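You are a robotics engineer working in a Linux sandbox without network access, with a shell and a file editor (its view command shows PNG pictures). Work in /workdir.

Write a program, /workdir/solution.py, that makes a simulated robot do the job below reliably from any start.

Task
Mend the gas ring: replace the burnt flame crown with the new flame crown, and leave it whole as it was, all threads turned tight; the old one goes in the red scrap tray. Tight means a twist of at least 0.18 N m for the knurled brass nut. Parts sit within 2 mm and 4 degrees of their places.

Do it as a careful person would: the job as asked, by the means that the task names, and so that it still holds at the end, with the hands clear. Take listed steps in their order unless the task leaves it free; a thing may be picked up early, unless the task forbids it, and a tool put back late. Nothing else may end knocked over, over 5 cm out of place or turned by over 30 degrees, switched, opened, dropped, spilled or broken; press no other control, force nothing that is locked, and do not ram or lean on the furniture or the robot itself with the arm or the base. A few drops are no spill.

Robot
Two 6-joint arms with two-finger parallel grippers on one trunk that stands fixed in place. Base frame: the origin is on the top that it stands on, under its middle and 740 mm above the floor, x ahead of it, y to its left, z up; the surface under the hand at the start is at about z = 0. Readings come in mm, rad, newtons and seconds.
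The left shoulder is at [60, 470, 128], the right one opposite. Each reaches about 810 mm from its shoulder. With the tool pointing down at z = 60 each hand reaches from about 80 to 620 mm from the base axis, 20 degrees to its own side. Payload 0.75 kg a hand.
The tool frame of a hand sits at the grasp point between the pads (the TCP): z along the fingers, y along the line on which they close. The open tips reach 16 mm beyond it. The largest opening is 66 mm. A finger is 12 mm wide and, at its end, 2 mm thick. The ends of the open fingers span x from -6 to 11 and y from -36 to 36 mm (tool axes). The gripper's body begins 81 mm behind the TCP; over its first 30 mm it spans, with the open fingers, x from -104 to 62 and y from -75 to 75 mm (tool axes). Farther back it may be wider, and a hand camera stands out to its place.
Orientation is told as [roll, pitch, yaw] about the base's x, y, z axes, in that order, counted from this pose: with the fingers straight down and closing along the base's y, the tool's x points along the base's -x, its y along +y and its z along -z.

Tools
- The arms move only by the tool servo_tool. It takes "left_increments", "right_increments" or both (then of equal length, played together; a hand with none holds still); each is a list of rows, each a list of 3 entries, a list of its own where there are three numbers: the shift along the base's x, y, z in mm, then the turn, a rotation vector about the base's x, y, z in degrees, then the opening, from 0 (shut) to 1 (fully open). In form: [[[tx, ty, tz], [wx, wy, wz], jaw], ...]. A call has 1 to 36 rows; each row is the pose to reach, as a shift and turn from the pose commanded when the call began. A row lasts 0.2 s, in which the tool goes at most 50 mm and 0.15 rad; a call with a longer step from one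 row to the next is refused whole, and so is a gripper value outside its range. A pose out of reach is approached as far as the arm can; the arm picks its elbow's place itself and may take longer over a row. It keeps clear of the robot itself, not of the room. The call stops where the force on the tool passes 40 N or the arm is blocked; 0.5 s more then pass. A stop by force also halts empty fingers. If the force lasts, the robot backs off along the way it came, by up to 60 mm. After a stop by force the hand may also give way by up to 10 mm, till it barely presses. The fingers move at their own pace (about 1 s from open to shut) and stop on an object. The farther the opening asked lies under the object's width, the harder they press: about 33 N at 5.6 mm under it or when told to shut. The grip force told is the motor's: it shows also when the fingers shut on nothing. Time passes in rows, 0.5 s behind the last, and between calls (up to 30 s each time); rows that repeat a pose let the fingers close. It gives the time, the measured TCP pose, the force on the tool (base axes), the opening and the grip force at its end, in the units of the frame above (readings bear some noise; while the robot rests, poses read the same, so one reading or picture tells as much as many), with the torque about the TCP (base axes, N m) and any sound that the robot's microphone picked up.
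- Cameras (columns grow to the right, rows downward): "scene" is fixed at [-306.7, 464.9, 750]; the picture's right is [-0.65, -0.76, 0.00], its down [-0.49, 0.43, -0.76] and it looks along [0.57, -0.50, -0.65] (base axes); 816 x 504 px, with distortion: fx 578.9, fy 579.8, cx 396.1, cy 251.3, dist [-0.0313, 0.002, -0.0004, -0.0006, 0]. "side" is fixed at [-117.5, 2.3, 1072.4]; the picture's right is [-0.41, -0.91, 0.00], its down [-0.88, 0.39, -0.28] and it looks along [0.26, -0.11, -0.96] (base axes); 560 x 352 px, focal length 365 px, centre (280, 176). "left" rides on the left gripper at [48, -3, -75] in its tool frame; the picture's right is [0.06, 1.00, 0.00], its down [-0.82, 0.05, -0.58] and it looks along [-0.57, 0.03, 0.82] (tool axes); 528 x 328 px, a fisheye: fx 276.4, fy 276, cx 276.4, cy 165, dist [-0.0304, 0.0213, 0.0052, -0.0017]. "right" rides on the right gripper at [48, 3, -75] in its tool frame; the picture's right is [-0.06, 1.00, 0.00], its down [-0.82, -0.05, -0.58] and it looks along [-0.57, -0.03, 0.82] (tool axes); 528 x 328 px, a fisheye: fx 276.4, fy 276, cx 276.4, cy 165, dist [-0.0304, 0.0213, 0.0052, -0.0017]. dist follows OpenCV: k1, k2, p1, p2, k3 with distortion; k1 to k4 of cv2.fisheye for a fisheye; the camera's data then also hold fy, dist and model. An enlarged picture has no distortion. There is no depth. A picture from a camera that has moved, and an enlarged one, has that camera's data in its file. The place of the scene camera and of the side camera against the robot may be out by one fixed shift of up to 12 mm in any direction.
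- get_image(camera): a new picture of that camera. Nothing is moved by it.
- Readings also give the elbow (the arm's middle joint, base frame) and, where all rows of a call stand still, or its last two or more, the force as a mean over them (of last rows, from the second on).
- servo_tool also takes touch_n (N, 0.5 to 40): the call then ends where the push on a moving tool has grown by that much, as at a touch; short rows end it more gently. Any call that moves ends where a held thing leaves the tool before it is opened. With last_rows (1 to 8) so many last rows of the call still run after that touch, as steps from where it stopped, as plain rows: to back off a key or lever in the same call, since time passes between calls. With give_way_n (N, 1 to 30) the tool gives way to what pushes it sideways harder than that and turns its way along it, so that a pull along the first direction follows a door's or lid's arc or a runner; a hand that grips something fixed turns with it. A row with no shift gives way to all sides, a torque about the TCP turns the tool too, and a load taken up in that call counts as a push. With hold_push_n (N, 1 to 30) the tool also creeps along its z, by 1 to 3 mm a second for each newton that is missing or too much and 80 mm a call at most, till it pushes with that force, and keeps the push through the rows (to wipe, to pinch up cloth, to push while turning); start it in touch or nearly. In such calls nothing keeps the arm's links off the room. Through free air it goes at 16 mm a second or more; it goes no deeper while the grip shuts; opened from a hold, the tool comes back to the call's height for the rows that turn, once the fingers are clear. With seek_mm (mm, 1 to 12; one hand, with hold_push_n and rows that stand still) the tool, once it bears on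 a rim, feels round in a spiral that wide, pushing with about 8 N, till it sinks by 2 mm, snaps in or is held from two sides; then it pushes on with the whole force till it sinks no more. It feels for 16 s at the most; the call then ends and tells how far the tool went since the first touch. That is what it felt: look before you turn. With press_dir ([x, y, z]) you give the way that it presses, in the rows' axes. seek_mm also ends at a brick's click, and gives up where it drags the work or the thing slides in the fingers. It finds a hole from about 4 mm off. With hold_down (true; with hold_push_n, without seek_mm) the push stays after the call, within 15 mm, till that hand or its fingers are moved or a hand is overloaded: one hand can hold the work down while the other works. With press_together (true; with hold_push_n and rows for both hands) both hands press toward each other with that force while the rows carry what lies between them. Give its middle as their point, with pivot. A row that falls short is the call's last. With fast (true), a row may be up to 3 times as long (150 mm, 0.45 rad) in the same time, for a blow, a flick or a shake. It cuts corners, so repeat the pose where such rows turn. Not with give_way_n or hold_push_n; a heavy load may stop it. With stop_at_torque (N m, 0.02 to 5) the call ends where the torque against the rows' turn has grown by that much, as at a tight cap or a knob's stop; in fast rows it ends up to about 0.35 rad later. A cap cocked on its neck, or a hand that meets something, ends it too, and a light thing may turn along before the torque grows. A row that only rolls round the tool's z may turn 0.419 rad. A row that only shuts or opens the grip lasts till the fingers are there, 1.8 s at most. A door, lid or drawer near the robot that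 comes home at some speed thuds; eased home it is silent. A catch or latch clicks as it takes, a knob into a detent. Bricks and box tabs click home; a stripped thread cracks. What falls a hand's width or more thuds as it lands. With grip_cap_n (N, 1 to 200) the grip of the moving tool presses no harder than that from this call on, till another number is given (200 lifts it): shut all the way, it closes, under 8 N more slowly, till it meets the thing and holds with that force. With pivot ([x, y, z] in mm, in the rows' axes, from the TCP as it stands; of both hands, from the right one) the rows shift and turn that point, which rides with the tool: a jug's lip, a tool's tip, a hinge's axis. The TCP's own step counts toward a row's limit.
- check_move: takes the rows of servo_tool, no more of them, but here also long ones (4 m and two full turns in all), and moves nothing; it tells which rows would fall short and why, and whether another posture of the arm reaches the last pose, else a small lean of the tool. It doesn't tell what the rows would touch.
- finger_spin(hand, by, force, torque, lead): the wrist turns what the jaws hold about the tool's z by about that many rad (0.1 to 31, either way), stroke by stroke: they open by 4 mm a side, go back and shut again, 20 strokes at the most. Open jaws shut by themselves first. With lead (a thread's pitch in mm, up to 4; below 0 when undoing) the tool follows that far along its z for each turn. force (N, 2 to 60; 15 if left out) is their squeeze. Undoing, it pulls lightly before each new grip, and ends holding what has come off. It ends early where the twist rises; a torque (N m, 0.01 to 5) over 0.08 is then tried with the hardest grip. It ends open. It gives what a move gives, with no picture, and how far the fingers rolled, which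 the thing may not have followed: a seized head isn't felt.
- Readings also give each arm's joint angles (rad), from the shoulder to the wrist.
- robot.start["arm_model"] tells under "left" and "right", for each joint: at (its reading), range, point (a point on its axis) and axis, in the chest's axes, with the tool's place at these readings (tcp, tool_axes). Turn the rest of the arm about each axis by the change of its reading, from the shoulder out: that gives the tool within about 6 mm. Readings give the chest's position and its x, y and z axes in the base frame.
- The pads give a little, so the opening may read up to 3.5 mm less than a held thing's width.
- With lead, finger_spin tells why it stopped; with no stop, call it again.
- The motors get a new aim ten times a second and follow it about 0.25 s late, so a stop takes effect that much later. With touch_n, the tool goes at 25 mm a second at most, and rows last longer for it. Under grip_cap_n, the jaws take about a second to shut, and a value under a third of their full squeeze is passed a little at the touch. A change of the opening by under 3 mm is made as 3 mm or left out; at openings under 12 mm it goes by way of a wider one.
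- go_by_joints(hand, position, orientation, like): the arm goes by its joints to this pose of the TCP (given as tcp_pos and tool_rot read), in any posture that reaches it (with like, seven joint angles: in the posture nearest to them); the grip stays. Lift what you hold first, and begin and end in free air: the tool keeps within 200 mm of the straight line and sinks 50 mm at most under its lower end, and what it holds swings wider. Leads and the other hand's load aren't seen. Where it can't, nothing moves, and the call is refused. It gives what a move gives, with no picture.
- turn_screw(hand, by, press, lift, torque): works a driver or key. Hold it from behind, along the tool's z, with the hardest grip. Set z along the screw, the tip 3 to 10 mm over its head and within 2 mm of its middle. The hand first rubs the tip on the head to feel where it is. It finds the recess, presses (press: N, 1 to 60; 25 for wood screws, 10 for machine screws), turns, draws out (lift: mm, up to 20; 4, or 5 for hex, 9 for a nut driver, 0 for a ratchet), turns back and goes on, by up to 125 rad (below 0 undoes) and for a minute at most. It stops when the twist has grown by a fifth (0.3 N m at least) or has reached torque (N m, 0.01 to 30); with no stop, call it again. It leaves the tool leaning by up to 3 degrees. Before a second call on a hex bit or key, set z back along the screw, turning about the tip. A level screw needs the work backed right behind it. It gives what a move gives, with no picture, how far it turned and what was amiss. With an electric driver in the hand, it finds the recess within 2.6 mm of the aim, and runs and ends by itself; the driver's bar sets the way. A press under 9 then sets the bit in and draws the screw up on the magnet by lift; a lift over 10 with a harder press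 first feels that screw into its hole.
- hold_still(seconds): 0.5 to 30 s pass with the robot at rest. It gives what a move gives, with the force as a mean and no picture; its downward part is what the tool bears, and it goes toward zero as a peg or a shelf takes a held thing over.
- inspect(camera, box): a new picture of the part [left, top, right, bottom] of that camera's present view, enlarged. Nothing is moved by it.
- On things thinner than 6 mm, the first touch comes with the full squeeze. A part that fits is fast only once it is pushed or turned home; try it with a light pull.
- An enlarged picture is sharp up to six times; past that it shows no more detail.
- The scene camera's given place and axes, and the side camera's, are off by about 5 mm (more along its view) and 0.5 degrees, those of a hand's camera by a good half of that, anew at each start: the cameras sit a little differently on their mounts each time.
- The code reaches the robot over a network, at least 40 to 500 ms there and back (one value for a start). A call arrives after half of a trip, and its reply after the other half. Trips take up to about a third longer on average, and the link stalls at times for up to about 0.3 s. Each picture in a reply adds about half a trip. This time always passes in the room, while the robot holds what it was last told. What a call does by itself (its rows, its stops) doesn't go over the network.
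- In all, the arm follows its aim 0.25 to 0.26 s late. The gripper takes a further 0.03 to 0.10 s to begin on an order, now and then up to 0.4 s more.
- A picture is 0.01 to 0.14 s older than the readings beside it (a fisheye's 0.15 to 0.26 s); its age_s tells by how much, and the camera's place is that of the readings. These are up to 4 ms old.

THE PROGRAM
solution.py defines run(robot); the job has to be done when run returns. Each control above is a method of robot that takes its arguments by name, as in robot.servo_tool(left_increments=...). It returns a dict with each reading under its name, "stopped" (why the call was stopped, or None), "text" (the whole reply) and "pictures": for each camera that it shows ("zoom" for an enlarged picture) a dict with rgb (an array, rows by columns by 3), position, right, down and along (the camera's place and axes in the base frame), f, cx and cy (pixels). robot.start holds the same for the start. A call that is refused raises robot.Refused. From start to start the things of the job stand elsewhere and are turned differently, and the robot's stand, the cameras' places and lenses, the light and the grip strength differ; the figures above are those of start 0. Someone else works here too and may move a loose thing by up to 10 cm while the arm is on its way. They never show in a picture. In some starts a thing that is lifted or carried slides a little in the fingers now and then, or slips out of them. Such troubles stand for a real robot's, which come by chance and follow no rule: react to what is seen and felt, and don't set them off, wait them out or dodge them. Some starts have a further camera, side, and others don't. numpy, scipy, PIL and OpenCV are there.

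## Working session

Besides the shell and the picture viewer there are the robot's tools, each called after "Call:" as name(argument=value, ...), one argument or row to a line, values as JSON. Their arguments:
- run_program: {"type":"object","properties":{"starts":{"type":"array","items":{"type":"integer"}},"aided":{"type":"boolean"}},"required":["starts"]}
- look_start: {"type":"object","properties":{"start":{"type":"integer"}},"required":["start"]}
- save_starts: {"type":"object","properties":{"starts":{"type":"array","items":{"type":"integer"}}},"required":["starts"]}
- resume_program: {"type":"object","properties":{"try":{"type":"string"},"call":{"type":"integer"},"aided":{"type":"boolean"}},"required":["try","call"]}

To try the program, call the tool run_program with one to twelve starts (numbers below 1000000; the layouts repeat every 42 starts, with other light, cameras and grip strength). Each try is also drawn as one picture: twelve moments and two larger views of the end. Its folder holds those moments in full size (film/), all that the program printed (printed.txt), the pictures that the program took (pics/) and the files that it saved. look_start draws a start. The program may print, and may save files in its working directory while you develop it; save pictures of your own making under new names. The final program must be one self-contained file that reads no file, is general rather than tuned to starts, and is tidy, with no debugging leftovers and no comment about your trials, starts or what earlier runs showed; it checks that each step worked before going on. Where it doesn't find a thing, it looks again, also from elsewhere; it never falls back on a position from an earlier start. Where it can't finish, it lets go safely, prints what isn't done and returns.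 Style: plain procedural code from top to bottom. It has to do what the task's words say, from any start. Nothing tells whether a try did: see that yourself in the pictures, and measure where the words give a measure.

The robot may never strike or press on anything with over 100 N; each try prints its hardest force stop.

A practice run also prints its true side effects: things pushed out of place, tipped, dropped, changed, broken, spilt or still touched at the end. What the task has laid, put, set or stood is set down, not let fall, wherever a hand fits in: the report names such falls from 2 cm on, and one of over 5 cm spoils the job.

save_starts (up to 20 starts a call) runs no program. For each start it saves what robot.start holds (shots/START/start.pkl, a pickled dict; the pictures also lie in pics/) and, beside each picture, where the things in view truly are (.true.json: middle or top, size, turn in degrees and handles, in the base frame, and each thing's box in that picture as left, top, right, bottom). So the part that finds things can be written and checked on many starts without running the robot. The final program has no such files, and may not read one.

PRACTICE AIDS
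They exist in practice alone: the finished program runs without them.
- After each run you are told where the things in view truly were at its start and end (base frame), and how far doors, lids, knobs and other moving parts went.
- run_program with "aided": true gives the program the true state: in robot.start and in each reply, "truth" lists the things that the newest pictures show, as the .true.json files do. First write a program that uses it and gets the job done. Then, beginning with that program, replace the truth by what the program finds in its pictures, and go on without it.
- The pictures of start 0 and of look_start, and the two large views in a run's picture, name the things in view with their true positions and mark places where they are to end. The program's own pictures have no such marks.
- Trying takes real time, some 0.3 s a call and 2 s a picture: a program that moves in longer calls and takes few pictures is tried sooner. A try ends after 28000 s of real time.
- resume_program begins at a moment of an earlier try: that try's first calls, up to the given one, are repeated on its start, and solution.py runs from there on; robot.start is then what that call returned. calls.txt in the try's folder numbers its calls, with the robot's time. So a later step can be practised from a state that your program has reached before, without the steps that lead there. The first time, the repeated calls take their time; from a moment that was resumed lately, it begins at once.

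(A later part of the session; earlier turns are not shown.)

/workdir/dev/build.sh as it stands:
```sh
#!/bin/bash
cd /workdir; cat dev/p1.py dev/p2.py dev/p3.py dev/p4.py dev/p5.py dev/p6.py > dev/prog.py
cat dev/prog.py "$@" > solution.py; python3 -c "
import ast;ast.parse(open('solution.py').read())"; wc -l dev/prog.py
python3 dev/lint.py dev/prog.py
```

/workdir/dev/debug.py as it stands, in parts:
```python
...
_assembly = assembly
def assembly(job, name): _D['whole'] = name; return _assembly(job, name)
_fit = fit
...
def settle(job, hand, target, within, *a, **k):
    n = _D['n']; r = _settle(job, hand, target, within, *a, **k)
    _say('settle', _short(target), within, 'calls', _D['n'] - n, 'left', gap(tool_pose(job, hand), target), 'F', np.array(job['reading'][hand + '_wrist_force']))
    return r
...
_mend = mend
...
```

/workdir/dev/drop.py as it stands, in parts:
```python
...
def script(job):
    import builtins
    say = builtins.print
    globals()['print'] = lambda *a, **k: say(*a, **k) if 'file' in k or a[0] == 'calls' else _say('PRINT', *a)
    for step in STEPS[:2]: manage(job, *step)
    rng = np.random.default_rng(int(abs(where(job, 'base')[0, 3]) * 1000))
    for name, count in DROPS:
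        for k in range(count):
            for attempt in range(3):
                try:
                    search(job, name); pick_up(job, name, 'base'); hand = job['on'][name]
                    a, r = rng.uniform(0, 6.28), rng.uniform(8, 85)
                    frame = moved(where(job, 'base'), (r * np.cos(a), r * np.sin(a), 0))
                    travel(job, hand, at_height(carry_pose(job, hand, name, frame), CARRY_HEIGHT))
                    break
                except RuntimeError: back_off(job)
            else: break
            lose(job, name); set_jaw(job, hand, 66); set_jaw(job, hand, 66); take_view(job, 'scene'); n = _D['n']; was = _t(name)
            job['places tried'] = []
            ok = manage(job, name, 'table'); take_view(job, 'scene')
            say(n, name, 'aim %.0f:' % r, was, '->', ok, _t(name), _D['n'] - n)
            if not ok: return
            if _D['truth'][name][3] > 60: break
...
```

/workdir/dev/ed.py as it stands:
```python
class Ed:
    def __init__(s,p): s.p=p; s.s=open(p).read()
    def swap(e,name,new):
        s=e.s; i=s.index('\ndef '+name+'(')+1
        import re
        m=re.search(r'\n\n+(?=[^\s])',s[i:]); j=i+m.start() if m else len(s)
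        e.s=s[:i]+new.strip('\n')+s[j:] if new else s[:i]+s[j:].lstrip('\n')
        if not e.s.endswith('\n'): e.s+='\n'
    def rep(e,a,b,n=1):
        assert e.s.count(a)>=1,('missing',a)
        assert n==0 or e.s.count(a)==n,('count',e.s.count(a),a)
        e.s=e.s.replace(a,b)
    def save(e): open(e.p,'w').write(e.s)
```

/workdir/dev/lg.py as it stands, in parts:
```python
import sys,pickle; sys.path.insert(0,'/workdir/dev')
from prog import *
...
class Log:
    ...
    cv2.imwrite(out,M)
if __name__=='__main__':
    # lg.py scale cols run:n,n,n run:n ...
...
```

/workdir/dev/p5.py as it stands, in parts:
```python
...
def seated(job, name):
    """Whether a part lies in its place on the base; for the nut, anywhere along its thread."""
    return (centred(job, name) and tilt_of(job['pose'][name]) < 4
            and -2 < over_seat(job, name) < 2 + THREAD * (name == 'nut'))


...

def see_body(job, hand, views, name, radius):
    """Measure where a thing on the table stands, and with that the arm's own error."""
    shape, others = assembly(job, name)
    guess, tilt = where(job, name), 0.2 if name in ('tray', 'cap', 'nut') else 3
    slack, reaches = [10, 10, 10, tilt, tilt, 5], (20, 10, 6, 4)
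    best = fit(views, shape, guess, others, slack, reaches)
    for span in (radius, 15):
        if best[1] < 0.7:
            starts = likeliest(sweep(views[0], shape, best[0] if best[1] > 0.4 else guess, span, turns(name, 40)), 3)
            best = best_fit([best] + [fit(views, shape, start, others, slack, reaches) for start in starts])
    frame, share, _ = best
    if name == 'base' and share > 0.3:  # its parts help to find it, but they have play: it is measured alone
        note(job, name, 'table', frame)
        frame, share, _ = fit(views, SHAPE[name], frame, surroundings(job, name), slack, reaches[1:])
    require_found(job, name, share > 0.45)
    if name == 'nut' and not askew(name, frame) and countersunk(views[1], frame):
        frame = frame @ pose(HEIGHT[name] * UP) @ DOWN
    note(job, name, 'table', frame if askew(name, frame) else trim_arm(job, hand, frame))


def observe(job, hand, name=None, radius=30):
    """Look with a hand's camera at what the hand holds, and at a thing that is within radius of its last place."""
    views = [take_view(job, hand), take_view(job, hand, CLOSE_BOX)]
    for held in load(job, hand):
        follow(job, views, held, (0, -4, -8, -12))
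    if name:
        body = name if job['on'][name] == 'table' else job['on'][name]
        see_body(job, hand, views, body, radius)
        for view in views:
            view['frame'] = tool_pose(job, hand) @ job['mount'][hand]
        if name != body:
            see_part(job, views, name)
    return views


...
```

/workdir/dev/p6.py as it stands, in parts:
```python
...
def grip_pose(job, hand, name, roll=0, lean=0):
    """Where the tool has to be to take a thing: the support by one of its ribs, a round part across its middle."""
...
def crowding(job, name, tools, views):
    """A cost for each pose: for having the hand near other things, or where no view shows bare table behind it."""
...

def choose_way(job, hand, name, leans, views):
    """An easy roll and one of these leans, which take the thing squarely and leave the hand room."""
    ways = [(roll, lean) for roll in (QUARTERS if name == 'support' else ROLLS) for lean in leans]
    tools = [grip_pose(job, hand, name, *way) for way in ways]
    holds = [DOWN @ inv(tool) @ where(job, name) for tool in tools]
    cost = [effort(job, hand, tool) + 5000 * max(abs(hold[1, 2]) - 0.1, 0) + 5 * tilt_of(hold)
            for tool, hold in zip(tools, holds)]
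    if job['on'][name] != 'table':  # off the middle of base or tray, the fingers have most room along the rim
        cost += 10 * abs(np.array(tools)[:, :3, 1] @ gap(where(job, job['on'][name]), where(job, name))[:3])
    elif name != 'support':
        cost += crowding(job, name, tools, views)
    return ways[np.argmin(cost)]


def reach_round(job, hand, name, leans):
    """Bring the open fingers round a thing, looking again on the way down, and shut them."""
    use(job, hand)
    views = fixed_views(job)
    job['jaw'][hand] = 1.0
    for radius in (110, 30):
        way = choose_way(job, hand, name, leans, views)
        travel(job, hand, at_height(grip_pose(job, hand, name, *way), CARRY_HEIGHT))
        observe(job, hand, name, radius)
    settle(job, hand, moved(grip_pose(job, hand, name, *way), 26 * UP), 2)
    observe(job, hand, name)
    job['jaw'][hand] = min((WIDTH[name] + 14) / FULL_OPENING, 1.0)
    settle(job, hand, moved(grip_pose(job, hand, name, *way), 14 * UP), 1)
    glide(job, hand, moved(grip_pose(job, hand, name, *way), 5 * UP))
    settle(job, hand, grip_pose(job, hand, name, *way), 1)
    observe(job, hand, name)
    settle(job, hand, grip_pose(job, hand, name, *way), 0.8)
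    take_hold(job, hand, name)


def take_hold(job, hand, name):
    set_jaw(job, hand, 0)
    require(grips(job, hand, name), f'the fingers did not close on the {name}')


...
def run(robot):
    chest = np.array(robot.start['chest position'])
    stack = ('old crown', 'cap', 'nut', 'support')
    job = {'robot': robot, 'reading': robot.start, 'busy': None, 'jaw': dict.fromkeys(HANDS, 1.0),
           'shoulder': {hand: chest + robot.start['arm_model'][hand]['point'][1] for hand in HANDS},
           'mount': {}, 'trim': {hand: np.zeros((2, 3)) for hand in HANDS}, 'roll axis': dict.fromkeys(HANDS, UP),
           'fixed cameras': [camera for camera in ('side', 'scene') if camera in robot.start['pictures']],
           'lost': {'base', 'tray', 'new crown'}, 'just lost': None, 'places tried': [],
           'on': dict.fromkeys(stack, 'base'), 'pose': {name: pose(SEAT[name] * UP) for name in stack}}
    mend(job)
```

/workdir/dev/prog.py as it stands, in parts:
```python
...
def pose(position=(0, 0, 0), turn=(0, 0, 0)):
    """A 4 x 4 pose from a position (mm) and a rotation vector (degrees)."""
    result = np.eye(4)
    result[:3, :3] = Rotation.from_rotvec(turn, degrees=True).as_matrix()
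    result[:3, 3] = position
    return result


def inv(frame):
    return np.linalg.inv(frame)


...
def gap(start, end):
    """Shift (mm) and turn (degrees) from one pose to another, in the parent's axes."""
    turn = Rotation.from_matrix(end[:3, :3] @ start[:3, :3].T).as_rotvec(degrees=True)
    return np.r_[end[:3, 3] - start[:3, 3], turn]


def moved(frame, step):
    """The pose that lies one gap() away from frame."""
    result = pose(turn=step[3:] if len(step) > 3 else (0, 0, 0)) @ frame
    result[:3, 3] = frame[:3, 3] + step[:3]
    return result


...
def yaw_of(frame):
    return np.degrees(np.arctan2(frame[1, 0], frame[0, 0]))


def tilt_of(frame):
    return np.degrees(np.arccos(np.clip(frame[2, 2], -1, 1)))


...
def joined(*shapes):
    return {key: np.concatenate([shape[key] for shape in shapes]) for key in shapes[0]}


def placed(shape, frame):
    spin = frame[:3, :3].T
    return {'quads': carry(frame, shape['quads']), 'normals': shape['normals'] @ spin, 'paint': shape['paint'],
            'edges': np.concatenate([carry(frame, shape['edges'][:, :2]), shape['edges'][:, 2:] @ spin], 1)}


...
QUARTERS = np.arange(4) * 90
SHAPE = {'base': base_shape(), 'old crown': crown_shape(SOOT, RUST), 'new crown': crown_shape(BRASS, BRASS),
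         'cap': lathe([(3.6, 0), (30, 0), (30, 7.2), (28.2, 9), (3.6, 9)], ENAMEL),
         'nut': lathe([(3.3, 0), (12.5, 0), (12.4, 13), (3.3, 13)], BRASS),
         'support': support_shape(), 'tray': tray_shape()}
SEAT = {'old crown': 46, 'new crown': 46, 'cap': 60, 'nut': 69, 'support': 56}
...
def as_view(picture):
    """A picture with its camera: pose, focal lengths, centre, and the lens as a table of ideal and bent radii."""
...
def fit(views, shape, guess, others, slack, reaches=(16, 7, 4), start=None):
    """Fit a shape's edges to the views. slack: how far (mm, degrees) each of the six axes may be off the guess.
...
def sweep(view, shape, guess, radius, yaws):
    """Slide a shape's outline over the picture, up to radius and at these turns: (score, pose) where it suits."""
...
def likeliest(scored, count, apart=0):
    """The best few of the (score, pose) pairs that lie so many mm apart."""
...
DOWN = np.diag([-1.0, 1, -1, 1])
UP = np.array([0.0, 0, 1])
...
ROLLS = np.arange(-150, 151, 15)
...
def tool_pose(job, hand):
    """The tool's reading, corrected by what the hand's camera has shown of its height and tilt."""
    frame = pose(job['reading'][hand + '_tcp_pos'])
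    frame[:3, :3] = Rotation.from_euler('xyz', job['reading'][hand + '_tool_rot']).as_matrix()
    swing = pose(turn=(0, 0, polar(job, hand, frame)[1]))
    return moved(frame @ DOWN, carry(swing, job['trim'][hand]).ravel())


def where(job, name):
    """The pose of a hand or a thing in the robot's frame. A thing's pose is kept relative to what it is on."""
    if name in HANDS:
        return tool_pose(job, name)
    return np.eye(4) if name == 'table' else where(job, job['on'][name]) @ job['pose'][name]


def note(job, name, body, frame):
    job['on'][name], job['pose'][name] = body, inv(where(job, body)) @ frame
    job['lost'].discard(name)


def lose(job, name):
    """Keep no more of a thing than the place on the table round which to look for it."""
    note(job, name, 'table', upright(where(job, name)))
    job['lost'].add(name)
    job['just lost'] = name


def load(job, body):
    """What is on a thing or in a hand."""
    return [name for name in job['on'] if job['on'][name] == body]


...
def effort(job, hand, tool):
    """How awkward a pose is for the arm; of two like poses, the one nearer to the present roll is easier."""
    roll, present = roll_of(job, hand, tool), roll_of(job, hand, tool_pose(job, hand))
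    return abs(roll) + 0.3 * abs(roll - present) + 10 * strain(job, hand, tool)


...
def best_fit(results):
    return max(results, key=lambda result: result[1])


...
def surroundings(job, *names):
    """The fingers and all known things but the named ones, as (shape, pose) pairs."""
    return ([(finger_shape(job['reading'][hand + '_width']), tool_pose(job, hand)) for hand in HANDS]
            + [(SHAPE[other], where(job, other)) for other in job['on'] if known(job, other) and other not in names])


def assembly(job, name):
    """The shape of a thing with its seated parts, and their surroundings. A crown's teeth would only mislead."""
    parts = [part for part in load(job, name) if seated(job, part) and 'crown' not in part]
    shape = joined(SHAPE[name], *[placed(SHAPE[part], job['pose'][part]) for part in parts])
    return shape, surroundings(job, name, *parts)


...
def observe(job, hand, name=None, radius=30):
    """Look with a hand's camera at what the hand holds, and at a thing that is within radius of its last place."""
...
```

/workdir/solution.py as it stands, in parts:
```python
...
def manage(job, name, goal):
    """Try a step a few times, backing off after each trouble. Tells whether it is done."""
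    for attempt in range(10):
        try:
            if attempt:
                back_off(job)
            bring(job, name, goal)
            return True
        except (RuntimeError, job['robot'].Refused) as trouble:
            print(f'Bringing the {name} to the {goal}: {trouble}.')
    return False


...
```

View /tmp/m.png

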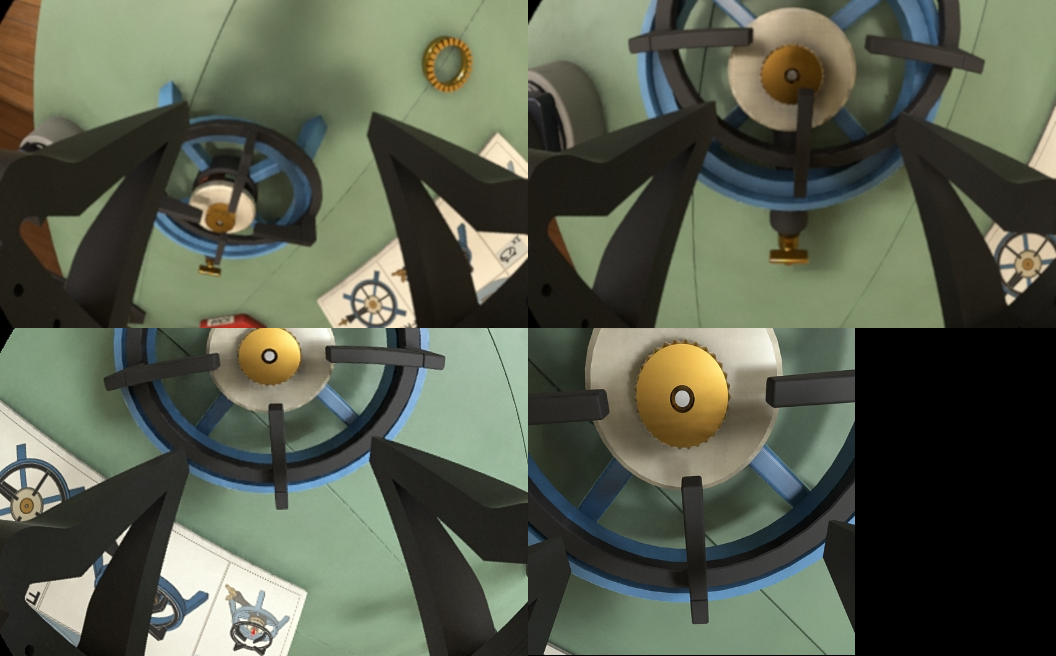

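```bash
cd /workdir && export OPENBLAS_NUM_THREADS=1 && cat > dev/supbias.py <<'E'
# support offset, seen against true, in the tool's axes: at the start (centred) and after letting go
import sys,copy,glob,pickle,os; sys.path.insert(0,'/workdir/dev')
from lg import *
C='/workdir/dev/supset.pkl'
if not os.path.exists(C):
    S=[]
    for run in sorted(glob.glob('runs/03[7-9]_*')+glob.glob('runs/04[12]_*')):
        g=Log(run); E=[e for e in g.L if e[0]=='enter']
        def add(kind,ob):
            n=ob[1]+1; tr=g.V[n+1][6]; r=tr['ring']; stud=np.array(r[0])-40.3*np.array([np.cos(np.radians(r[2])),np.sin(np.radians(r[2]))])
            T=np.array(tr['support'][0])-(stud+tr['nut'][0])/2 if kind=='end' else np.zeros(2)
            S.append((kind,run[5:],ob[3][1],g.job(n),[(g.V[m][3],g.V[m][4]) for m in (n,n+1)],T))
        obs=[e for e in E if e[2]=='observe' and e[3][2:3]==['support']]
        add('start',obs[1])
        for k,e in enumerate(E):
            if e[2]=='let_go' and e[3][3]=='base' and e[3][2]=='support': add('end',[x for x in E[k:] if x[2]=='observe'][0])
    pickle.dump(S,open(C,'wb'))
S=pickle.load(open(C,'rb'))
def mk(p,f):
    p=dict(p); p['rgb']=cv2.imdecode(p['rgb'],1); v=as_view(p); v['frame']=f.copy(); return v
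def measure(job,hand,vs):
    vs=list(vs); prog.take_view=lambda *a: vs.pop(0); prog.observe(job,hand,'support'); return job['pose']['support'][:2,3]
def report(measure):
    R={'start':[],'end':[]}
    for kind,run,hand,job,vs,T in S:
        job=copy.deepcopy(job); A=tool_pose(job,hand)[:2,:2].T; B=job['pose']['base'][:2,:2]; held=B@job['pose']['support'][:2,3]
        s=B@measure(job,hand,[mk(*v) for v in vs]); R[kind].append(np.r_[A@s,A@T,A@held])
    for k,v in R.items():
        v=np.array(v); e=v[:,:2]-v[:,2:4]
        print(k,len(v),'err mean',e.mean(0),'sd',e.std(0),'max',np.hypot(*e.T).max().round(2),'| true mean',v[:,2:4].mean(0),'sd',v[:,2:4].std(0),'| held mean',v[:,4:].mean(0),'sd',v[:,4:].std(0))
    print('gain',[np.polyfit(v[:,i],v[:,2+i],1).round(2) for i in (0,1)],'largest true',np.sort(np.hypot(*v[:,2:4].T))[-6:])
if __name__=='__main__': report(measure)
E
time python3 dev/supbias.py
```

```text
start 56 err mean [0.01 0.13] sd [0.32 0.35] max 0.82 | true mean [0. 0.] sd [0. 0.] | held mean [0.05 0.03] sd [0.22 0.26]
end 62 err mean [-0.11  0.14] sd [0.54 0.65] max 1.65 | true mean [ 0.28 -0.02] sd [0.7  0.95] | held mean [ 0.09 -0.08] sd [0.6  0.73]
gain [array([0.81, 0.14]), array([ 0.91, -0.13])] largest true [2.04 2.06 2.1  2.37 2.37 3.05]
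real	1m25.251s
user	1m23.248s
sys	0m1.332s
```

```bash
cd /workdir && export OPENBLAS_NUM_THREADS=1 && cat > /tmp/t3.py <<'E'
import sys; sys.path.insert(0,'/workdir/dev')
from supbias import *
from multiprocessing import Pool
def one(s):
    kind,run,hand,job,vs,T=s
    job=copy.deepcopy(job); A=tool_pose(job,hand)[:2,:2].T; B=job['pose']['base'][:2,:2]; vs=[mk(*v) for v in vs]
    out={'now':measure(job,hand,vs).copy()}
    base=where(job,'base'); flat=[1,1,0.01,0.01,0.01,2]
    def part(name,base,views=vs,slack=flat,reach=(6,4)): return (inv(base)@fit(views,SHAPE[name],base@job['pose'][name],surroundings(job,name),slack,reach)[0])[:2,3]
    nut=part('nut',base); out['minus nut']=out['now']-nut; out['half nut']=out['now']-nut/2
    z=[1,1,1,0.01,0.01,2]
    out['free z']=part('support',base,slack=z); out['free z - nut']=out['free z']-part('nut',base,slack=z)
    out['zoom - nut']=part('support',base,vs[1:],z)-part('nut',base,vs[1:],z)
    shape,others=assembly(job,'base'); b2=fit(vs,shape,base,others,[10,10,10,3,3,5],(6,4))[0]
    b3=fit(vs,SHAPE['base'],b2,surroundings(job,'base'),flat,(6,4))[0]
    out['joint tilt']=part('support',b3); out['joint - nut']=part('support',b2)-part('nut',b2)
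    b4=fit(vs,joined(SHAPE['base'],placed(SHAPE['nut'],job['pose']['nut'])),base,surroundings(job,'base','nut'),[10,10,10,3,3,5],(6,4))[0]
    out['base+nut']=part('support',b4)
    f=fit(vs,SHAPE['support'],where(job,'support'),surroundings(job,'support'),[2]*6,(6,4))[0]
    out['free tilt']=(inv(base)@f)[:2,3]
    b5=f@inv(job['pose']['support']); out['sup tilt - nut']=job['pose']['support'][:2,3]-part('nut',b5,slack=z)
    return kind,{k:A@(B@v-T) for k,v in out.items()}
R=Pool(2).map(one,S)
for k in R[0][1]:
    s='%-15s'%k
    for kind in ('start','end'):
        e=np.array([r[1][k] for r in R if r[0]==kind]); s+=' | %s mean %s sd %s max %.2f'%(kind,e.mean(0),e.std(0),np.hypot(*e.T).max())
    print(s)
E
time python3 /tmp/t3.py
```

```text
now             | start mean [0.01 0.13] sd [0.32 0.35] max 0.82 | end mean [-0.11  0.14] sd [0.54 0.65] max 1.65
minus nut       | start mean [ 0.06 -0.12] sd [0.12 0.3 ] max 0.75 | end mean [ 0.01 -0.01] sd [0.32 0.46] max 1.16
half nut        | start mean [0.04 0.01] sd [0.12 0.12] max 0.38 | end mean [-0.05  0.07] sd [0.38 0.44] max 1.13
free z          | start mean [0.01 0.14] sd [0.47 0.37] max 0.89 | end mean [-0.13  0.09] sd [0.68 0.62] max 1.63
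free z - nut    | start mean [-0.03 -0.1 ] sd [0.1  0.26] max 0.64 | end mean [-0.1  -0.05] sd [0.34 0.5 ] max 1.56
zoom - nut      | start mean [-0.02 -0.1 ] sd [0.11 0.28] max 0.86 | end mean [-0.1  -0.03] sd [0.36 0.5 ] max 1.43
joint tilt      | start mean [0.02 0.04] sd [0.18 0.14] max 0.52 | end mean [-0.06  0.09] sd [0.42 0.51] max 1.27
joint - nut     | start mean [ 0.05 -0.03] sd [0.05 0.07] max 0.28 | end mean [-0.03  0.  ] sd [0.32 0.43] max 1.01
base+nut        | start mean [ 0.04 -0.01] sd [0.03 0.03] max 0.13 | end mean [-0.03 -0.03] sd [0.32 0.43] max 1.02
free tilt       | start mean [0.11 0.14] sd [0.24 0.37] max 0.80 | end mean [0.02 0.11] sd [0.45 0.58] max 1.47
sup tilt - nut  | start mean [-0.04  0.01] sd [0.12 0.07] max 0.41 | end mean [-0.09  0.04] sd [0.32 0.43] max 1.15
real	1m31.368s
user	2m54.712s
sys	0m0.580s
```

```bash
cd /workdir && export OPENBLAS_NUM_THREADS=1 && python3 - <<'E'
import sys; sys.path.insert(0,'dev')
from ed import Ed
e=Ed('dev/p5.py')
e.swap('assembly','''
def assembly(job, name, without=()):
    """The shape of a thing with its seated parts, and their surroundings. A crown's teeth would only mislead."""
    parts = [part for part in load(job, name) if seated(job, part) and 'crown' not in part and part not in without]
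    shape = joined(SHAPE[name], *[placed(SHAPE[part], job['pose'][part]) for part in parts])
    return shape, surroundings(job, name, *parts)
''')
e.rep('''def see_body(job, hand, views, name, radius):
    """Measure where a thing on the table stands, and with that the arm's own error."""''',
'''def see_body(job, hand, views, name, radius, loose):
    """Measure where a thing on the table stands, and with that the arm's error. Loose parts only help to find it."""''')
e.rep("""    if name == 'base' and share > 0.3:  # its parts help to find it, but they have play: it is measured alone
        note(job, name, 'table', frame)
        frame, share, _ = fit(views, SHAPE[name], frame, surroundings(job, name), slack, reaches[1:])
""","""    if name == 'base' and share > 0.3:
        note(job, name, 'table', frame)
        shape, others = assembly(job, name, loose)
        frame, share, _ = fit(views, shape, frame, others, slack, reaches[1:])
""")
e.rep("see_body(job, hand, views, body, radius)","see_body(job, hand, views, body, radius, ('cap', 'support', name))")
e.save()
e=Ed('dev/p6.py')
e.swap('choose_way','''
def choose_way(job, hand, name, leans, views):
    """An easy roll and one of these leans, which take the thing squarely, leave the hand room and haven't failed."""
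    ways = [(roll, lean) for roll in (QUARTERS if name == 'support' else ROLLS) for lean in leans]
    tools = np.array([grip_pose(job, hand, name, *way) for way in ways])
    holds = DOWN @ inv(tools) @ where(job, name)
    cost = np.array([effort(job, hand, tool) + 5000 * max(abs(hold[1, 2]) - 0.1, 0) + 5 * tilt_of(hold)
                     + 150 * sum(np.linalg.norm(gap(tool, failed)) < 25 for failed in job['failed grips'])
                     for tool, hold in zip(tools, holds)])
    outward = tools[:, :2, 3] - where(job, job['on'][name])[:2, 3]
    if name == 'support':
        cost += 100 * np.maximum(28 - np.linalg.norm(outward, axis=1), 0)  # a rib that ends over the nut
    elif job['on'][name] == 'table':
        cost += crowding(job, name, tools, views)
    else:
        cost += 10 * abs(np.sum(tools[:, :2, 1] * outward, 1))  # on base or tray there is most room along the rim
    return ways[np.argmin(cost)]
''')
e.rep("""    settle(job, hand, moved(grip_pose(job, hand, name, *way), 26 * UP), 2)
""","""    job['failed grips'].append(grip_pose(job, hand, name, *way))  # till it holds
    settle(job, hand, moved(grip_pose(job, hand, name, *way), 26 * UP), 2)
""")
e.rep("""    settle(job, hand, grip_pose(job, hand, name, *way), 0.8)
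    take_hold(job, hand, name)
""","""    settle(job, hand, grip_pose(job, hand, name, *way), 0.8)
    take_hold(job, hand, name)
    job['failed grips'].clear()
""")
e.rep("'places tried': [],","'places tried': [], 'failed grips': [],")
e.save()
E
dev/build.sh dev/debug.py; python3 dev/supbias.py
python3 - <<'E'
import re,glob,numpy as np
D={k:[] for k in ('new crown','cap','support')}
for f in glob.glob('/workdir/runs/03[7-9]_*/trace.txt')+glob.glob('/workdir/runs/04[12]_*/trace.txt'):
    if 'mended' not in open(f.replace('trace','printed')).read(): continue
    T={m[1]:eval(m[2]) for m in re.finditer(r'TRUE ([a-z ]+) (\(.*\))',open(f).read())}
    b=T['ring']; stud=(np.array(b[0])-40.3*np.array([np.cos(np.radians(b[2])),np.sin(np.radians(b[2]))])+T['nut'][0])/2
    for k in D: D[k].append(np.array(T[k][0])-stud)
for k,v in D.items(): v=np.array(v); print(k,len(v),v.std(0).round(2),np.sort(np.hypot(*v.T))[-4:].round(1))
E
awk '{print substr($4,1,1)}' runs/043_start33/calls.txt | head -260 | tr -d '\n' | sed 's/gi/O/g' | fold -w 130
```

```text
1249 dev/prog.py
unused: ['run'] long lines: []
start 56 err mean [ 0.04 -0.01] sd [0.03 0.03] max 0.13 | true mean [0. 0.] sd [0. 0.] | held mean [0.05 0.03] sd [0.22 0.26]
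end 62 err mean [-0.02 -0.02] sd [0.31 0.42] max 1.03 | true mean [ 0.28 -0.02] sd [0.7  0.95] | held mean [ 0.09 -0.08] sd [0.6  0.73]
gain [array([1.03, 0.01]), array([1.07, 0.02])] largest true [2.04 2.06 2.1  2.37 2.37 3.05]
new crown 51 [0.52 0.58] [1.3 1.3 1.4 1.5]
cap 51 [0.42 0.59] [1.2 1.3 1.3 1.3]
support 51 [0.62 0.62] [1.6 1.8 1.8 2. ]
sssisiOOOOggssOsOsOssssssOsssssssssssssssssOsssssssssssssOssOsOssssssssssssOsssssssssssssssOsOsssssssssssssOsssssssssssssssssssssO
sssssssssOsssssssOsssssOsssssssOsssssssOssssOsssssssOssssOssssOssssssssssssOsssssssssssssOggssOsOssg
```

```bash
cd /workdir && export OPENBLAS_NUM_THREADS=1 && cat > dev/final_off.py <<'E'
# measure the support's offset from the last hand pictures of a plain run: final_off.py RUN:x,y,yaw ...
import sys,glob,json; sys.path.insert(0,'/workdir/dev')
from lg import *
for a in sys.argv[1:]:
    run,t=a.split(':'); x,y,yaw=map(float,t.split(','))
    vs=[]
    for f in sorted(glob.glob('runs/%s/pics/*.png'%run),key=lambda f:int(f.split('/')[-1].split('_')[0]))[-2:]:
        p=json.load(open(f[:-3]+'json')); p['rgb']=cv2.imread(f)[...,::-1]; vs.append(as_view(p))
    P={k:pose(SEAT[k]*UP) for k in ('new crown','cap','nut','support')}
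    S=lambda *k: joined(SHAPE['base'],*[placed(SHAPE[n],P[n]) for n in k]); g=pose((x,y,0),(0,0,yaw)); sl=[10,10,10,3,3,5]; A=S('cap','nut','support')
    b=best_fit(fit(vs,A,s,[],sl,(24,16,10,6,4)) for s in [g]+likeliest(sweep(vs[0],A,g,30,[-10,-5,0,5,10]),4))[0]
    for _ in range(3):
        b,q,_n=fit(vs,S('nut'),b,[(SHAPE[k],b@P[k]) for k in P if k!='nut'],sl,(10,6,4))
        f,q2,_n=fit(vs,SHAPE['support'],b@P['support'],[(S('cap','nut','new crown'),b)],[1,1,.01,.01,.01,2],(12,6,4)); P['support']=inv(b)@f
    print(run,'support off %.2f mm, %.1f deg (fits %.2f %.2f)'%(np.hypot(*P['support'][:2,3]),yaw_of(P['support']),q,q2))
E
python3 dev/final_off.py 043_start30:315,-55,-127 043_start32:234,-104,-118 043_start33:294,-50,-129 043_start34:200,-89,-38 043_start35:233,15,-114 043_start36:315,23,-120 043_start37:244,58,-47 043_start38:215,58,-68 043_start39:192,5,-76 043_start40:210,49,-63 043_start41:365,-21,-138
python3 - <<'E'
import pickle
L=pickle.load(open('/workdir/runs/042_start171/log.pkl','rb'))
open('/workdir/dev/shim.py','w').write("_AM=%r\n_run2=run\ndef run(robot):\n    robot.start.setdefault('arm_model',_AM); robot.start['pictures']={'side':0,'scene':0}\n    _run2(robot)\n"%L[0][2]['arm_model'])
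E
sed -n 92,99p runs/043_start31/calls.txt | tr '\n' ';'; echo "STEPS=[('support','table'),('support','base')]" > /tmp/st.py; dev/build.sh dev/debug.py dev/shim.py /tmp/st.py
```

```text
043_start30 support off 0.69 mm, -0.1 deg (fits 0.83 0.83)
043_start32 support off 0.86 mm, 0.4 deg (fits 0.81 0.87)
043_start33 support off 1.60 mm, -0.7 deg (fits 0.83 0.88)
043_start34 support off 0.23 mm, -0.2 deg (fits 0.81 0.87)
043_start35 support off 0.93 mm, -0.3 deg (fits 0.81 0.85)
043_start36 support off 0.39 mm, 0.8 deg (fits 0.82 0.81)
043_start37 support off 0.26 mm, 0.3 deg (fits 0.83 0.84)
043_start38 support off 0.55 mm, -0.1 deg (fits 0.81 0.84)
043_start39 support off 0.25 mm, -0.2 deg (fits 0.78 0.85)
043_start40 support off 1.33 mm, 0.3 deg (fits 0.78 0.78)
043_start41 support off 1.40 mm, -0.1 deg (fits 0.86 0.83)
92 114.3 s servo_tool;93 115.5 s servo_tool;94 117.2 s servo_tool;95 118.4 s servo_tool;96 119.5 s servo_tool;97 120.7 s servo_tool;98 122.5 s servo_tool;99 122.5 s get_image;1249 dev/prog.py
unused: ['run'] long lines: []
```

Call:
resume_program(
  try="043_start31",
  call=97,
  aided=true,
)

```text
start 31: the program ran to its end; ended at 2311 s after 789 calls; force stops 0; side effects: none; picture: runs/044_start31/film.png
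truly, at the start (base frame, mm): cast iron gas ring middle [210.0, 33.0, 41.0], turned -79.0 degrees; new flame crown middle [339.0, 283.0, 7.0], turned 57.0 degrees; enamel burner cap middle [202.0, 72.0, 65.0], turned -79.0 degrees; pan support middle [202.0, 72.0, 75.0], turned -79.0 degrees; knurled brass nut middle [202.0, 72.0, 76.0], turned -79.0 degrees; burnt flame crown middle [202.0, 72.0, 53.0], turned -79.0 degrees; scrap top [362.0, -350.0, 4.0], turned -126.0 degrees; leaflet middle [562.0, 54.0, 133.0], turned -92.0 degrees; red scrap tray middle [362.0, -350.0, 13.0], turned -126.0 degrees; short mould end middle [360.0, 582.0, 35.0], turned 0.0 degrees; draining block middle [360.0, 610.0, 10.0], turned -90.0 degrees; short mould end middle [360.0, 638.0, 35.0], turned 0.0 degrees
truly, at the end (base frame, mm): cast iron gas ring middle [210.0, 33.0, 41.0], turned -79.0 degrees; new flame crown middle [339.0, 283.0, 7.0], turned 57.0 degrees; enamel burner cap middle [202.0, 72.0, 65.0], turned -79.0 degrees; pan support middle [205.0, 91.0, 80.0], turned -80.0 degrees; knurled brass nut middle [202.0, 72.0, 76.0], turned -79.0 degrees; burnt flame crown middle [202.0, 72.0, 53.0], turned -79.0 degrees; scrap top [362.0, -350.0, 4.0], turned -126.0 degrees; red scrap tray middle [362.0, -350.0, 13.0], turned -126.0 degrees; short mould end middle [360.0, 582.0, 35.0], turned 0.0 degrees; draining block middle [360.0, 610.0, 10.0], turned -90.0 degrees; short mould end middle [360.0, 638.0, 35.0], turned 0.0 degrees
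Bringing the support to the table: the base is nowhere to be seen.
Bringing the support to the table: the base is nowhere to be seen.
Bringing the support to the table: the base is nowhere to be seen.
Bringing the support to the table: the base is nowhere to be seen.
Bringing the support to the table: the base is nowhere to be seen.
Bringing the support to the table: the base is nowhere to be seen.
Bringing the support to the table: the base is nowhere to be seen.
Bringing the support to the table: the base is nowhere to be seen.
Bringing the support to the table: the base is nowhere to be seen.
Bringing the support to the table: the base is nowhere to be seen.
Not done: bringing the support to the table.
Not done: bringing the support to the base.
calls 789 cpu 610
```

```bash
cd /workdir && grep "fit +base" runs/044_start31/trace.txt | awk '{print $5, $7}' | sort -rn | head -3 | tr '\n' ';'; for f in runs/042_*/trace.txt; do grep "fit +base" $f | awk '$1<=8{print $5}' | sort -rn | head -1; done | tr '\n' ' '; cat > /tmp/st.py <<'E'
STEPS=[('support','table'),('support','base')]
def script(job):
    note(job,'base','table',pose((202,72,0),(0,0,-79))); lose(job,'support'); job['busy']='left'
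    _mend(job)
E
dev/build.sh dev/debug.py dev/shim.py /tmp/st.py
```

```text
0.43 597;0.43 595;0.43 593;0.84 0.86 0.90 0.84 0.85 0.87 0.83 0.83 0.84 0.81 0.87 1249 dev/prog.py
unused: ['run'] long lines: []
```

Call:
resume_program(
  try="043_start31",
  call=97,
  aided=true,
)

```text
start 31: the program ran to its end; ended at 137 s after 15 calls; force stops 0; side effects: none; picture: runs/045_start31/film.png
truly, at the start (base frame, mm): cast iron gas ring middle [210.0, 33.0, 41.0], turned -79.0 degrees; new flame crown middle [339.0, 283.0, 7.0], turned 57.0 degrees; enamel burner cap middle [202.0, 72.0, 65.0], turned -79.0 degrees; pan support middle [202.0, 72.0, 75.0], turned -79.0 degrees; knurled brass nut middle [202.0, 72.0, 76.0], turned -79.0 degrees; burnt flame crown middle [202.0, 72.0, 53.0], turned -79.0 degrees; scrap top [362.0, -350.0, 4.0], turned -126.0 degrees; leaflet middle [562.0, 54.0, 133.0], turned -92.0 degrees; red scrap tray middle [362.0, -350.0, 13.0], turned -126.0 degrees; short mould end middle [360.0, 582.0, 35.0], turned 0.0 degrees; draining block middle [360.0, 610.0, 10.0], turned -90.0 degrees; short mould end middle [360.0, 638.0, 35.0], turned 0.0 degrees
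truly, at the end (base frame, mm): cast iron gas ring middle [210.0, 33.0, 41.0], turned -79.0 degrees; new flame crown middle [339.0, 283.0, 7.0], turned 57.0 degrees; enamel burner cap middle [202.0, 72.0, 65.0], turned -79.0 degrees; pan support middle [205.0, 91.0, 80.0], turned -80.0 degrees; knurled brass nut middle [202.0, 72.0, 76.0], turned -79.0 degrees; burnt flame crown middle [202.0, 72.0, 53.0], turned -79.0 degrees; scrap top [362.0, -350.0, 4.0], turned -126.0 degrees; red scrap tray middle [362.0, -350.0, 13.0], turned -126.0 degrees; leaflet middle [562.0, 54.0, 133.0], turned -92.0 degrees
TypeError: assembly() takes 2 positional arguments but 3 were given
calls 15 cpu 6
```

```bash
cd /workdir && sed -i "s/def assembly(job, name): _D\['whole'\] = name; return _assembly(job, name)/def assembly(job, name, *a): _D['whole'] = name; return _assembly(job, name, *a)/" dev/debug.py && dev/build.sh dev/debug.py dev/shim.py /tmp/st.py; rm -rf runs/044_* runs/045_*
```

```text
1249 dev/prog.py
unused: ['run'] long lines: []
```

Call:
resume_program(
  try="043_start31",
  call=97,
  aided=true,
)

```text
start 31: the program ran to its end; ended at 263 s after 140 calls; force stops 0; side effects: none; picture: runs/046_start31/film.png
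truly, at the start (base frame, mm): cast iron gas ring middle [210.0, 33.0, 41.0], turned -79.0 degrees; new flame crown middle [339.0, 283.0, 7.0], turned 57.0 degrees; enamel burner cap middle [202.0, 72.0, 65.0], turned -79.0 degrees; pan support middle [202.0, 72.0, 75.0], turned -79.0 degrees; knurled brass nut middle [202.0, 72.0, 76.0], turned -79.0 degrees; burnt flame crown middle [202.0, 72.0, 53.0], turned -79.0 degrees; scrap top [362.0, -350.0, 4.0], turned -126.0 degrees; leaflet middle [562.0, 54.0, 133.0], turned -92.0 degrees; red scrap tray middle [362.0, -350.0, 13.0], turned -126.0 degrees; short mould end middle [360.0, 582.0, 35.0], turned 0.0 degrees; draining block middle [360.0, 610.0, 10.0], turned -90.0 degrees; short mould end middle [360.0, 638.0, 35.0], turned 0.0 degrees
truly, at the end (base frame, mm): cast iron gas ring middle [210.0, 33.0, 41.0], turned -79.0 degrees; new flame crown middle [339.0, 283.0, 7.0], turned 57.0 degrees; enamel burner cap middle [202.0, 72.0, 65.0], turned -79.0 degrees; pan support middle [203.0, 72.0, 75.0], turned -79.0 degrees; knurled brass nut middle [202.0, 72.0, 76.0], turned -79.0 degrees; burnt flame crown middle [202.0, 72.0, 53.0], turned -79.0 degrees; scrap top [362.0, -350.0, 4.0], turned -126.0 degrees; red scrap tray middle [362.0, -350.0, 13.0], turned -126.0 degrees; short mould end middle [360.0, 582.0, 35.0], turned 0.0 degrees; draining block middle [360.0, 610.0, 10.0], turned -90.0 degrees; short mould end middle [360.0, 638.0, 35.0], turned 0.0 degrees
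The gas ring is mended.
calls 140 cpu 11
```

```bash
cd /workdir && sed -e "s/for step in STEPS\[:2\]: manage(job, \*step)/manage(job, 'support', 'base')/" -e "s/rng.uniform(8, 85)/rng.uniform(10, 170)/" -e "s/^DROPS = .*/DROPS = [('support', 5)]/" -e "s/a, r = rng.uniform(0, 6.28), /d = gap(where(job, 'base'), free_spot(job, hand, name, [])); a, r = np.arctan2(d[1], d[0]), /" dev/drop.py > dev/drop2.py && dev/build.sh dev/debug.py dev/drop2.py; sed -i 's/for attempt in range(10)/for attempt in range(5)/' solution.py; rm -rf runs/037_* runs/040_*
```

```text
1249 dev/prog.py
unused: ['run'] long lines: []
```

Call:
run_program(
  starts=[33,36,39,41],
  aided=true,
)

```text
start 33: the program ran to its end; ended at 1727 s after 888 calls; force stops 0; side effects: none; picture: runs/047_start33/film.png
truly, at the start (base frame, mm): cast iron gas ring middle [270.0, -79.0, 41.0], turned -129.0 degrees; new flame crown middle [295.0, 271.0, 7.0], turned 165.0 degrees; enamel burner cap middle [295.0, -47.0, 65.0], turned -129.0 degrees; pan support middle [295.0, -47.0, 75.0], turned -129.0 degrees; knurled brass nut middle [295.0, -47.0, 76.0], turned -129.0 degrees; burnt flame crown middle [295.0, -47.0, 53.0], turned -129.0 degrees; scrap top [416.0, -419.0, 4.0], turned -84.0 degrees; leaflet middle [571.0, -20.0, 133.0], turned -83.0 degrees; red scrap tray middle [416.0, -419.0, 13.0], turned -84.0 degrees
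truly, at the end (base frame, mm): cast iron gas ring middle [270.0, -79.0, 41.0], turned -129.0 degrees; new flame crown middle [295.0, 271.0, 7.0], turned 165.0 degrees; enamel burner cap middle [295.0, -47.0, 65.0], turned -129.0 degrees; pan support middle [315.0, -137.0, 59.0], turned -134.0 degrees; knurled brass nut middle [295.0, -47.0, 76.0], turned -129.0 degrees; burnt flame crown middle [295.0, -47.0, 53.0], turned -129.0 degrees; scrap top [416.0, -419.0, 4.0], turned -84.0 degrees; leaflet middle [571.0, -20.0, 133.0], turned -83.0 degrees; short mould end middle [360.0, 582.0, 35.0], turned 0.0 degrees; red scrap tray middle [416.0, -419.0, 13.0], turned -84.0 degrees; draining block middle [360.0, 610.0, 10.0], turned -90.0 degrees; short mould end middle [360.0, 638.0, 35.0], turned 0.0 degrees
54 support aim 58: r 91 z [-18.0, 137.0] tilt 36 -> False r 91 z [-18.0, 137.0] tilt 36 834
calls 888 cpu 267

start 36: the program ran to its end; ended at 1463 s after 902 calls; force stops 0; side effects: none; picture: runs/047_start36/film.png
truly, at the start (base frame, mm): cast iron gas ring middle [296.0, -14.0, 41.0], turned -120.0 degrees; new flame crown middle [368.0, 305.0, 7.0], turned 135.0 degrees; enamel burner cap middle [317.0, 20.0, 65.0], turned -120.0 degrees; pan support middle [317.0, 20.0, 75.0], turned -120.0 degrees; knurled brass nut middle [317.0, 20.0, 76.0], turned -120.0 degrees; burnt flame crown middle [317.0, 20.0, 53.0], turned -120.0 degrees; scrap top [493.0, -389.0, 4.0], turned -73.0 degrees; leaflet middle [595.0, -23.0, 133.0], turned -88.0 degrees; red scrap tray middle [493.0, -389.0, 13.0], turned -73.0 degrees
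truly, at the end (base frame, mm): cast iron gas ring middle [296.0, -14.0, 41.0], turned -120.0 degrees; new flame crown middle [368.0, 305.0, 7.0], turned 135.0 degrees; enamel burner cap middle [317.0, 20.0, 65.0], turned -120.0 degrees; pan support middle [256.0, 72.0, 63.0], turned -125.0 degrees; knurled brass nut middle [317.0, 20.0, 76.0], turned -120.0 degrees; burnt flame crown middle [317.0, 20.0, 53.0], turned -120.0 degrees; scrap top [493.0, -389.0, 4.0], turned -73.0 degrees; leaflet middle [595.0, -23.0, 133.0], turned -88.0 degrees; red scrap tray middle [493.0, -389.0, 13.0], turned -73.0 degrees
44 support aim 142: r 144 z [-8.0, 108.0] tilt 27 -> True r 144 z [-8.0, 108.0] tilt 27 7
89 support aim 167: r 168 z [0.0, 38.0] tilt 0 -> True r 168 z [0.0, 38.0] tilt 0 6
130 support aim 72: r 79 z [-6.0, 131.0] tilt 40 -> False r 79 z [-6.0, 131.0] tilt 40 772
calls 902 cpu 279

start 39: the program ran to its end; ended at 1385 s after 824 calls; force stops 0; side effects: none; picture: runs/047_start39/film.png
truly, at the start (base frame, mm): cast iron gas ring middle [202.0, -36.0, 41.0], turned -76.0 degrees; new flame crown middle [279.0, 315.0, 7.0], turned -133.0 degrees; enamel burner cap middle [192.0, 4.0, 65.0], turned -76.0 degrees; pan support middle [192.0, 4.0, 75.0], turned -76.0 degrees; knurled brass nut middle [192.0, 4.0, 76.0], turned -76.0 degrees; burnt flame crown middle [192.0, 4.0, 53.0], turned -76.0 degrees; scrap top [307.0, -338.0, 4.0], turned -93.0 degrees; leaflet middle [538.0, -7.0, 133.0], turned -104.0 degrees; red scrap tray middle [307.0, -338.0, 13.0], turned -93.0 degrees
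truly, at the end (base frame, mm): cast iron gas ring middle [202.0, -36.0, 41.0], turned -76.0 degrees; new flame crown middle [279.0, 315.0, 7.0], turned -133.0 degrees; enamel burner cap middle [192.0, 4.0, 65.0], turned -76.0 degrees; pan support middle [183.0, 89.0, 61.0], turned -74.0 degrees; knurled brass nut middle [192.0, 4.0, 76.0], turned -76.0 degrees; burnt flame crown middle [192.0, 4.0, 53.0], turned -76.0 degrees; scrap top [307.0, -338.0, 4.0], turned -93.0 degrees; red scrap tray middle [307.0, -338.0, 13.0], turned -93.0 degrees; leaflet middle [538.0, -7.0, 133.0], turned -104.0 degrees
58 support aim 85: r 86 z [-7.0, 128.0] tilt 38 -> False r 86 z [-7.0, 128.0] tilt 38 766
calls 824 cpu 262

start 41: the program ran to its end; ended at 1316 s after 850 calls; force stops 0; side effects: none; picture: runs/047_start41/film.png
truly, at the start (base frame, mm): cast iron gas ring middle [337.0, -46.0, 41.0], turned -138.0 degrees; new flame crown middle [209.0, 242.0, 7.0], turned -172.0 degrees; enamel burner cap middle [366.0, -18.0, 65.0], turned -138.0 degrees; pan support middle [366.0, -18.0, 75.0], turned -138.0 degrees; knurled brass nut middle [366.0, -18.0, 76.0], turned -138.0 degrees; burnt flame crown middle [366.0, -19.0, 53.0], turned -138.0 degrees; scrap top [388.0, -341.0, 4.0], turned -92.0 degrees; red scrap tray middle [388.0, -341.0, 13.0], turned -92.0 degrees; leaflet middle [615.0, 8.0, 133.0], turned -87.0 degrees
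truly, at the end (base frame, mm): cast iron gas ring middle [337.0, -46.0, 41.0], turned -138.0 degrees; new flame crown middle [209.0, 242.0, 7.0], turned -172.0 degrees; enamel burner cap middle [366.0, -19.0, 65.0], turned -138.0 degrees; pan support middle [317.0, -138.0, 57.0], turned -146.0 degrees; knurled brass nut middle [366.0, -19.0, 76.0], turned -138.0 degrees; burnt flame crown middle [366.0, -19.0, 53.0], turned -138.0 degrees; scrap top [388.0, -341.0, 4.0], turned -92.0 degrees; leaflet middle [615.0, 8.0, 133.0], turned -87.0 degrees; red scrap tray middle [388.0, -341.0, 13.0], turned -92.0 degrees; short mould end middle [360.0, 582.0, 35.0], turned 0.0 degrees; draining block middle [360.0, 610.0, 10.0], turned -90.0 degrees; short mould end middle [360.0, 638.0, 35.0], turned 0.0 degrees
50 support aim 106: r 129 z [-17.0, 132.0] tilt 34 -> False r 129 z [-17.0, 132.0] tilt 34 800
calls 850 cpu 253
```

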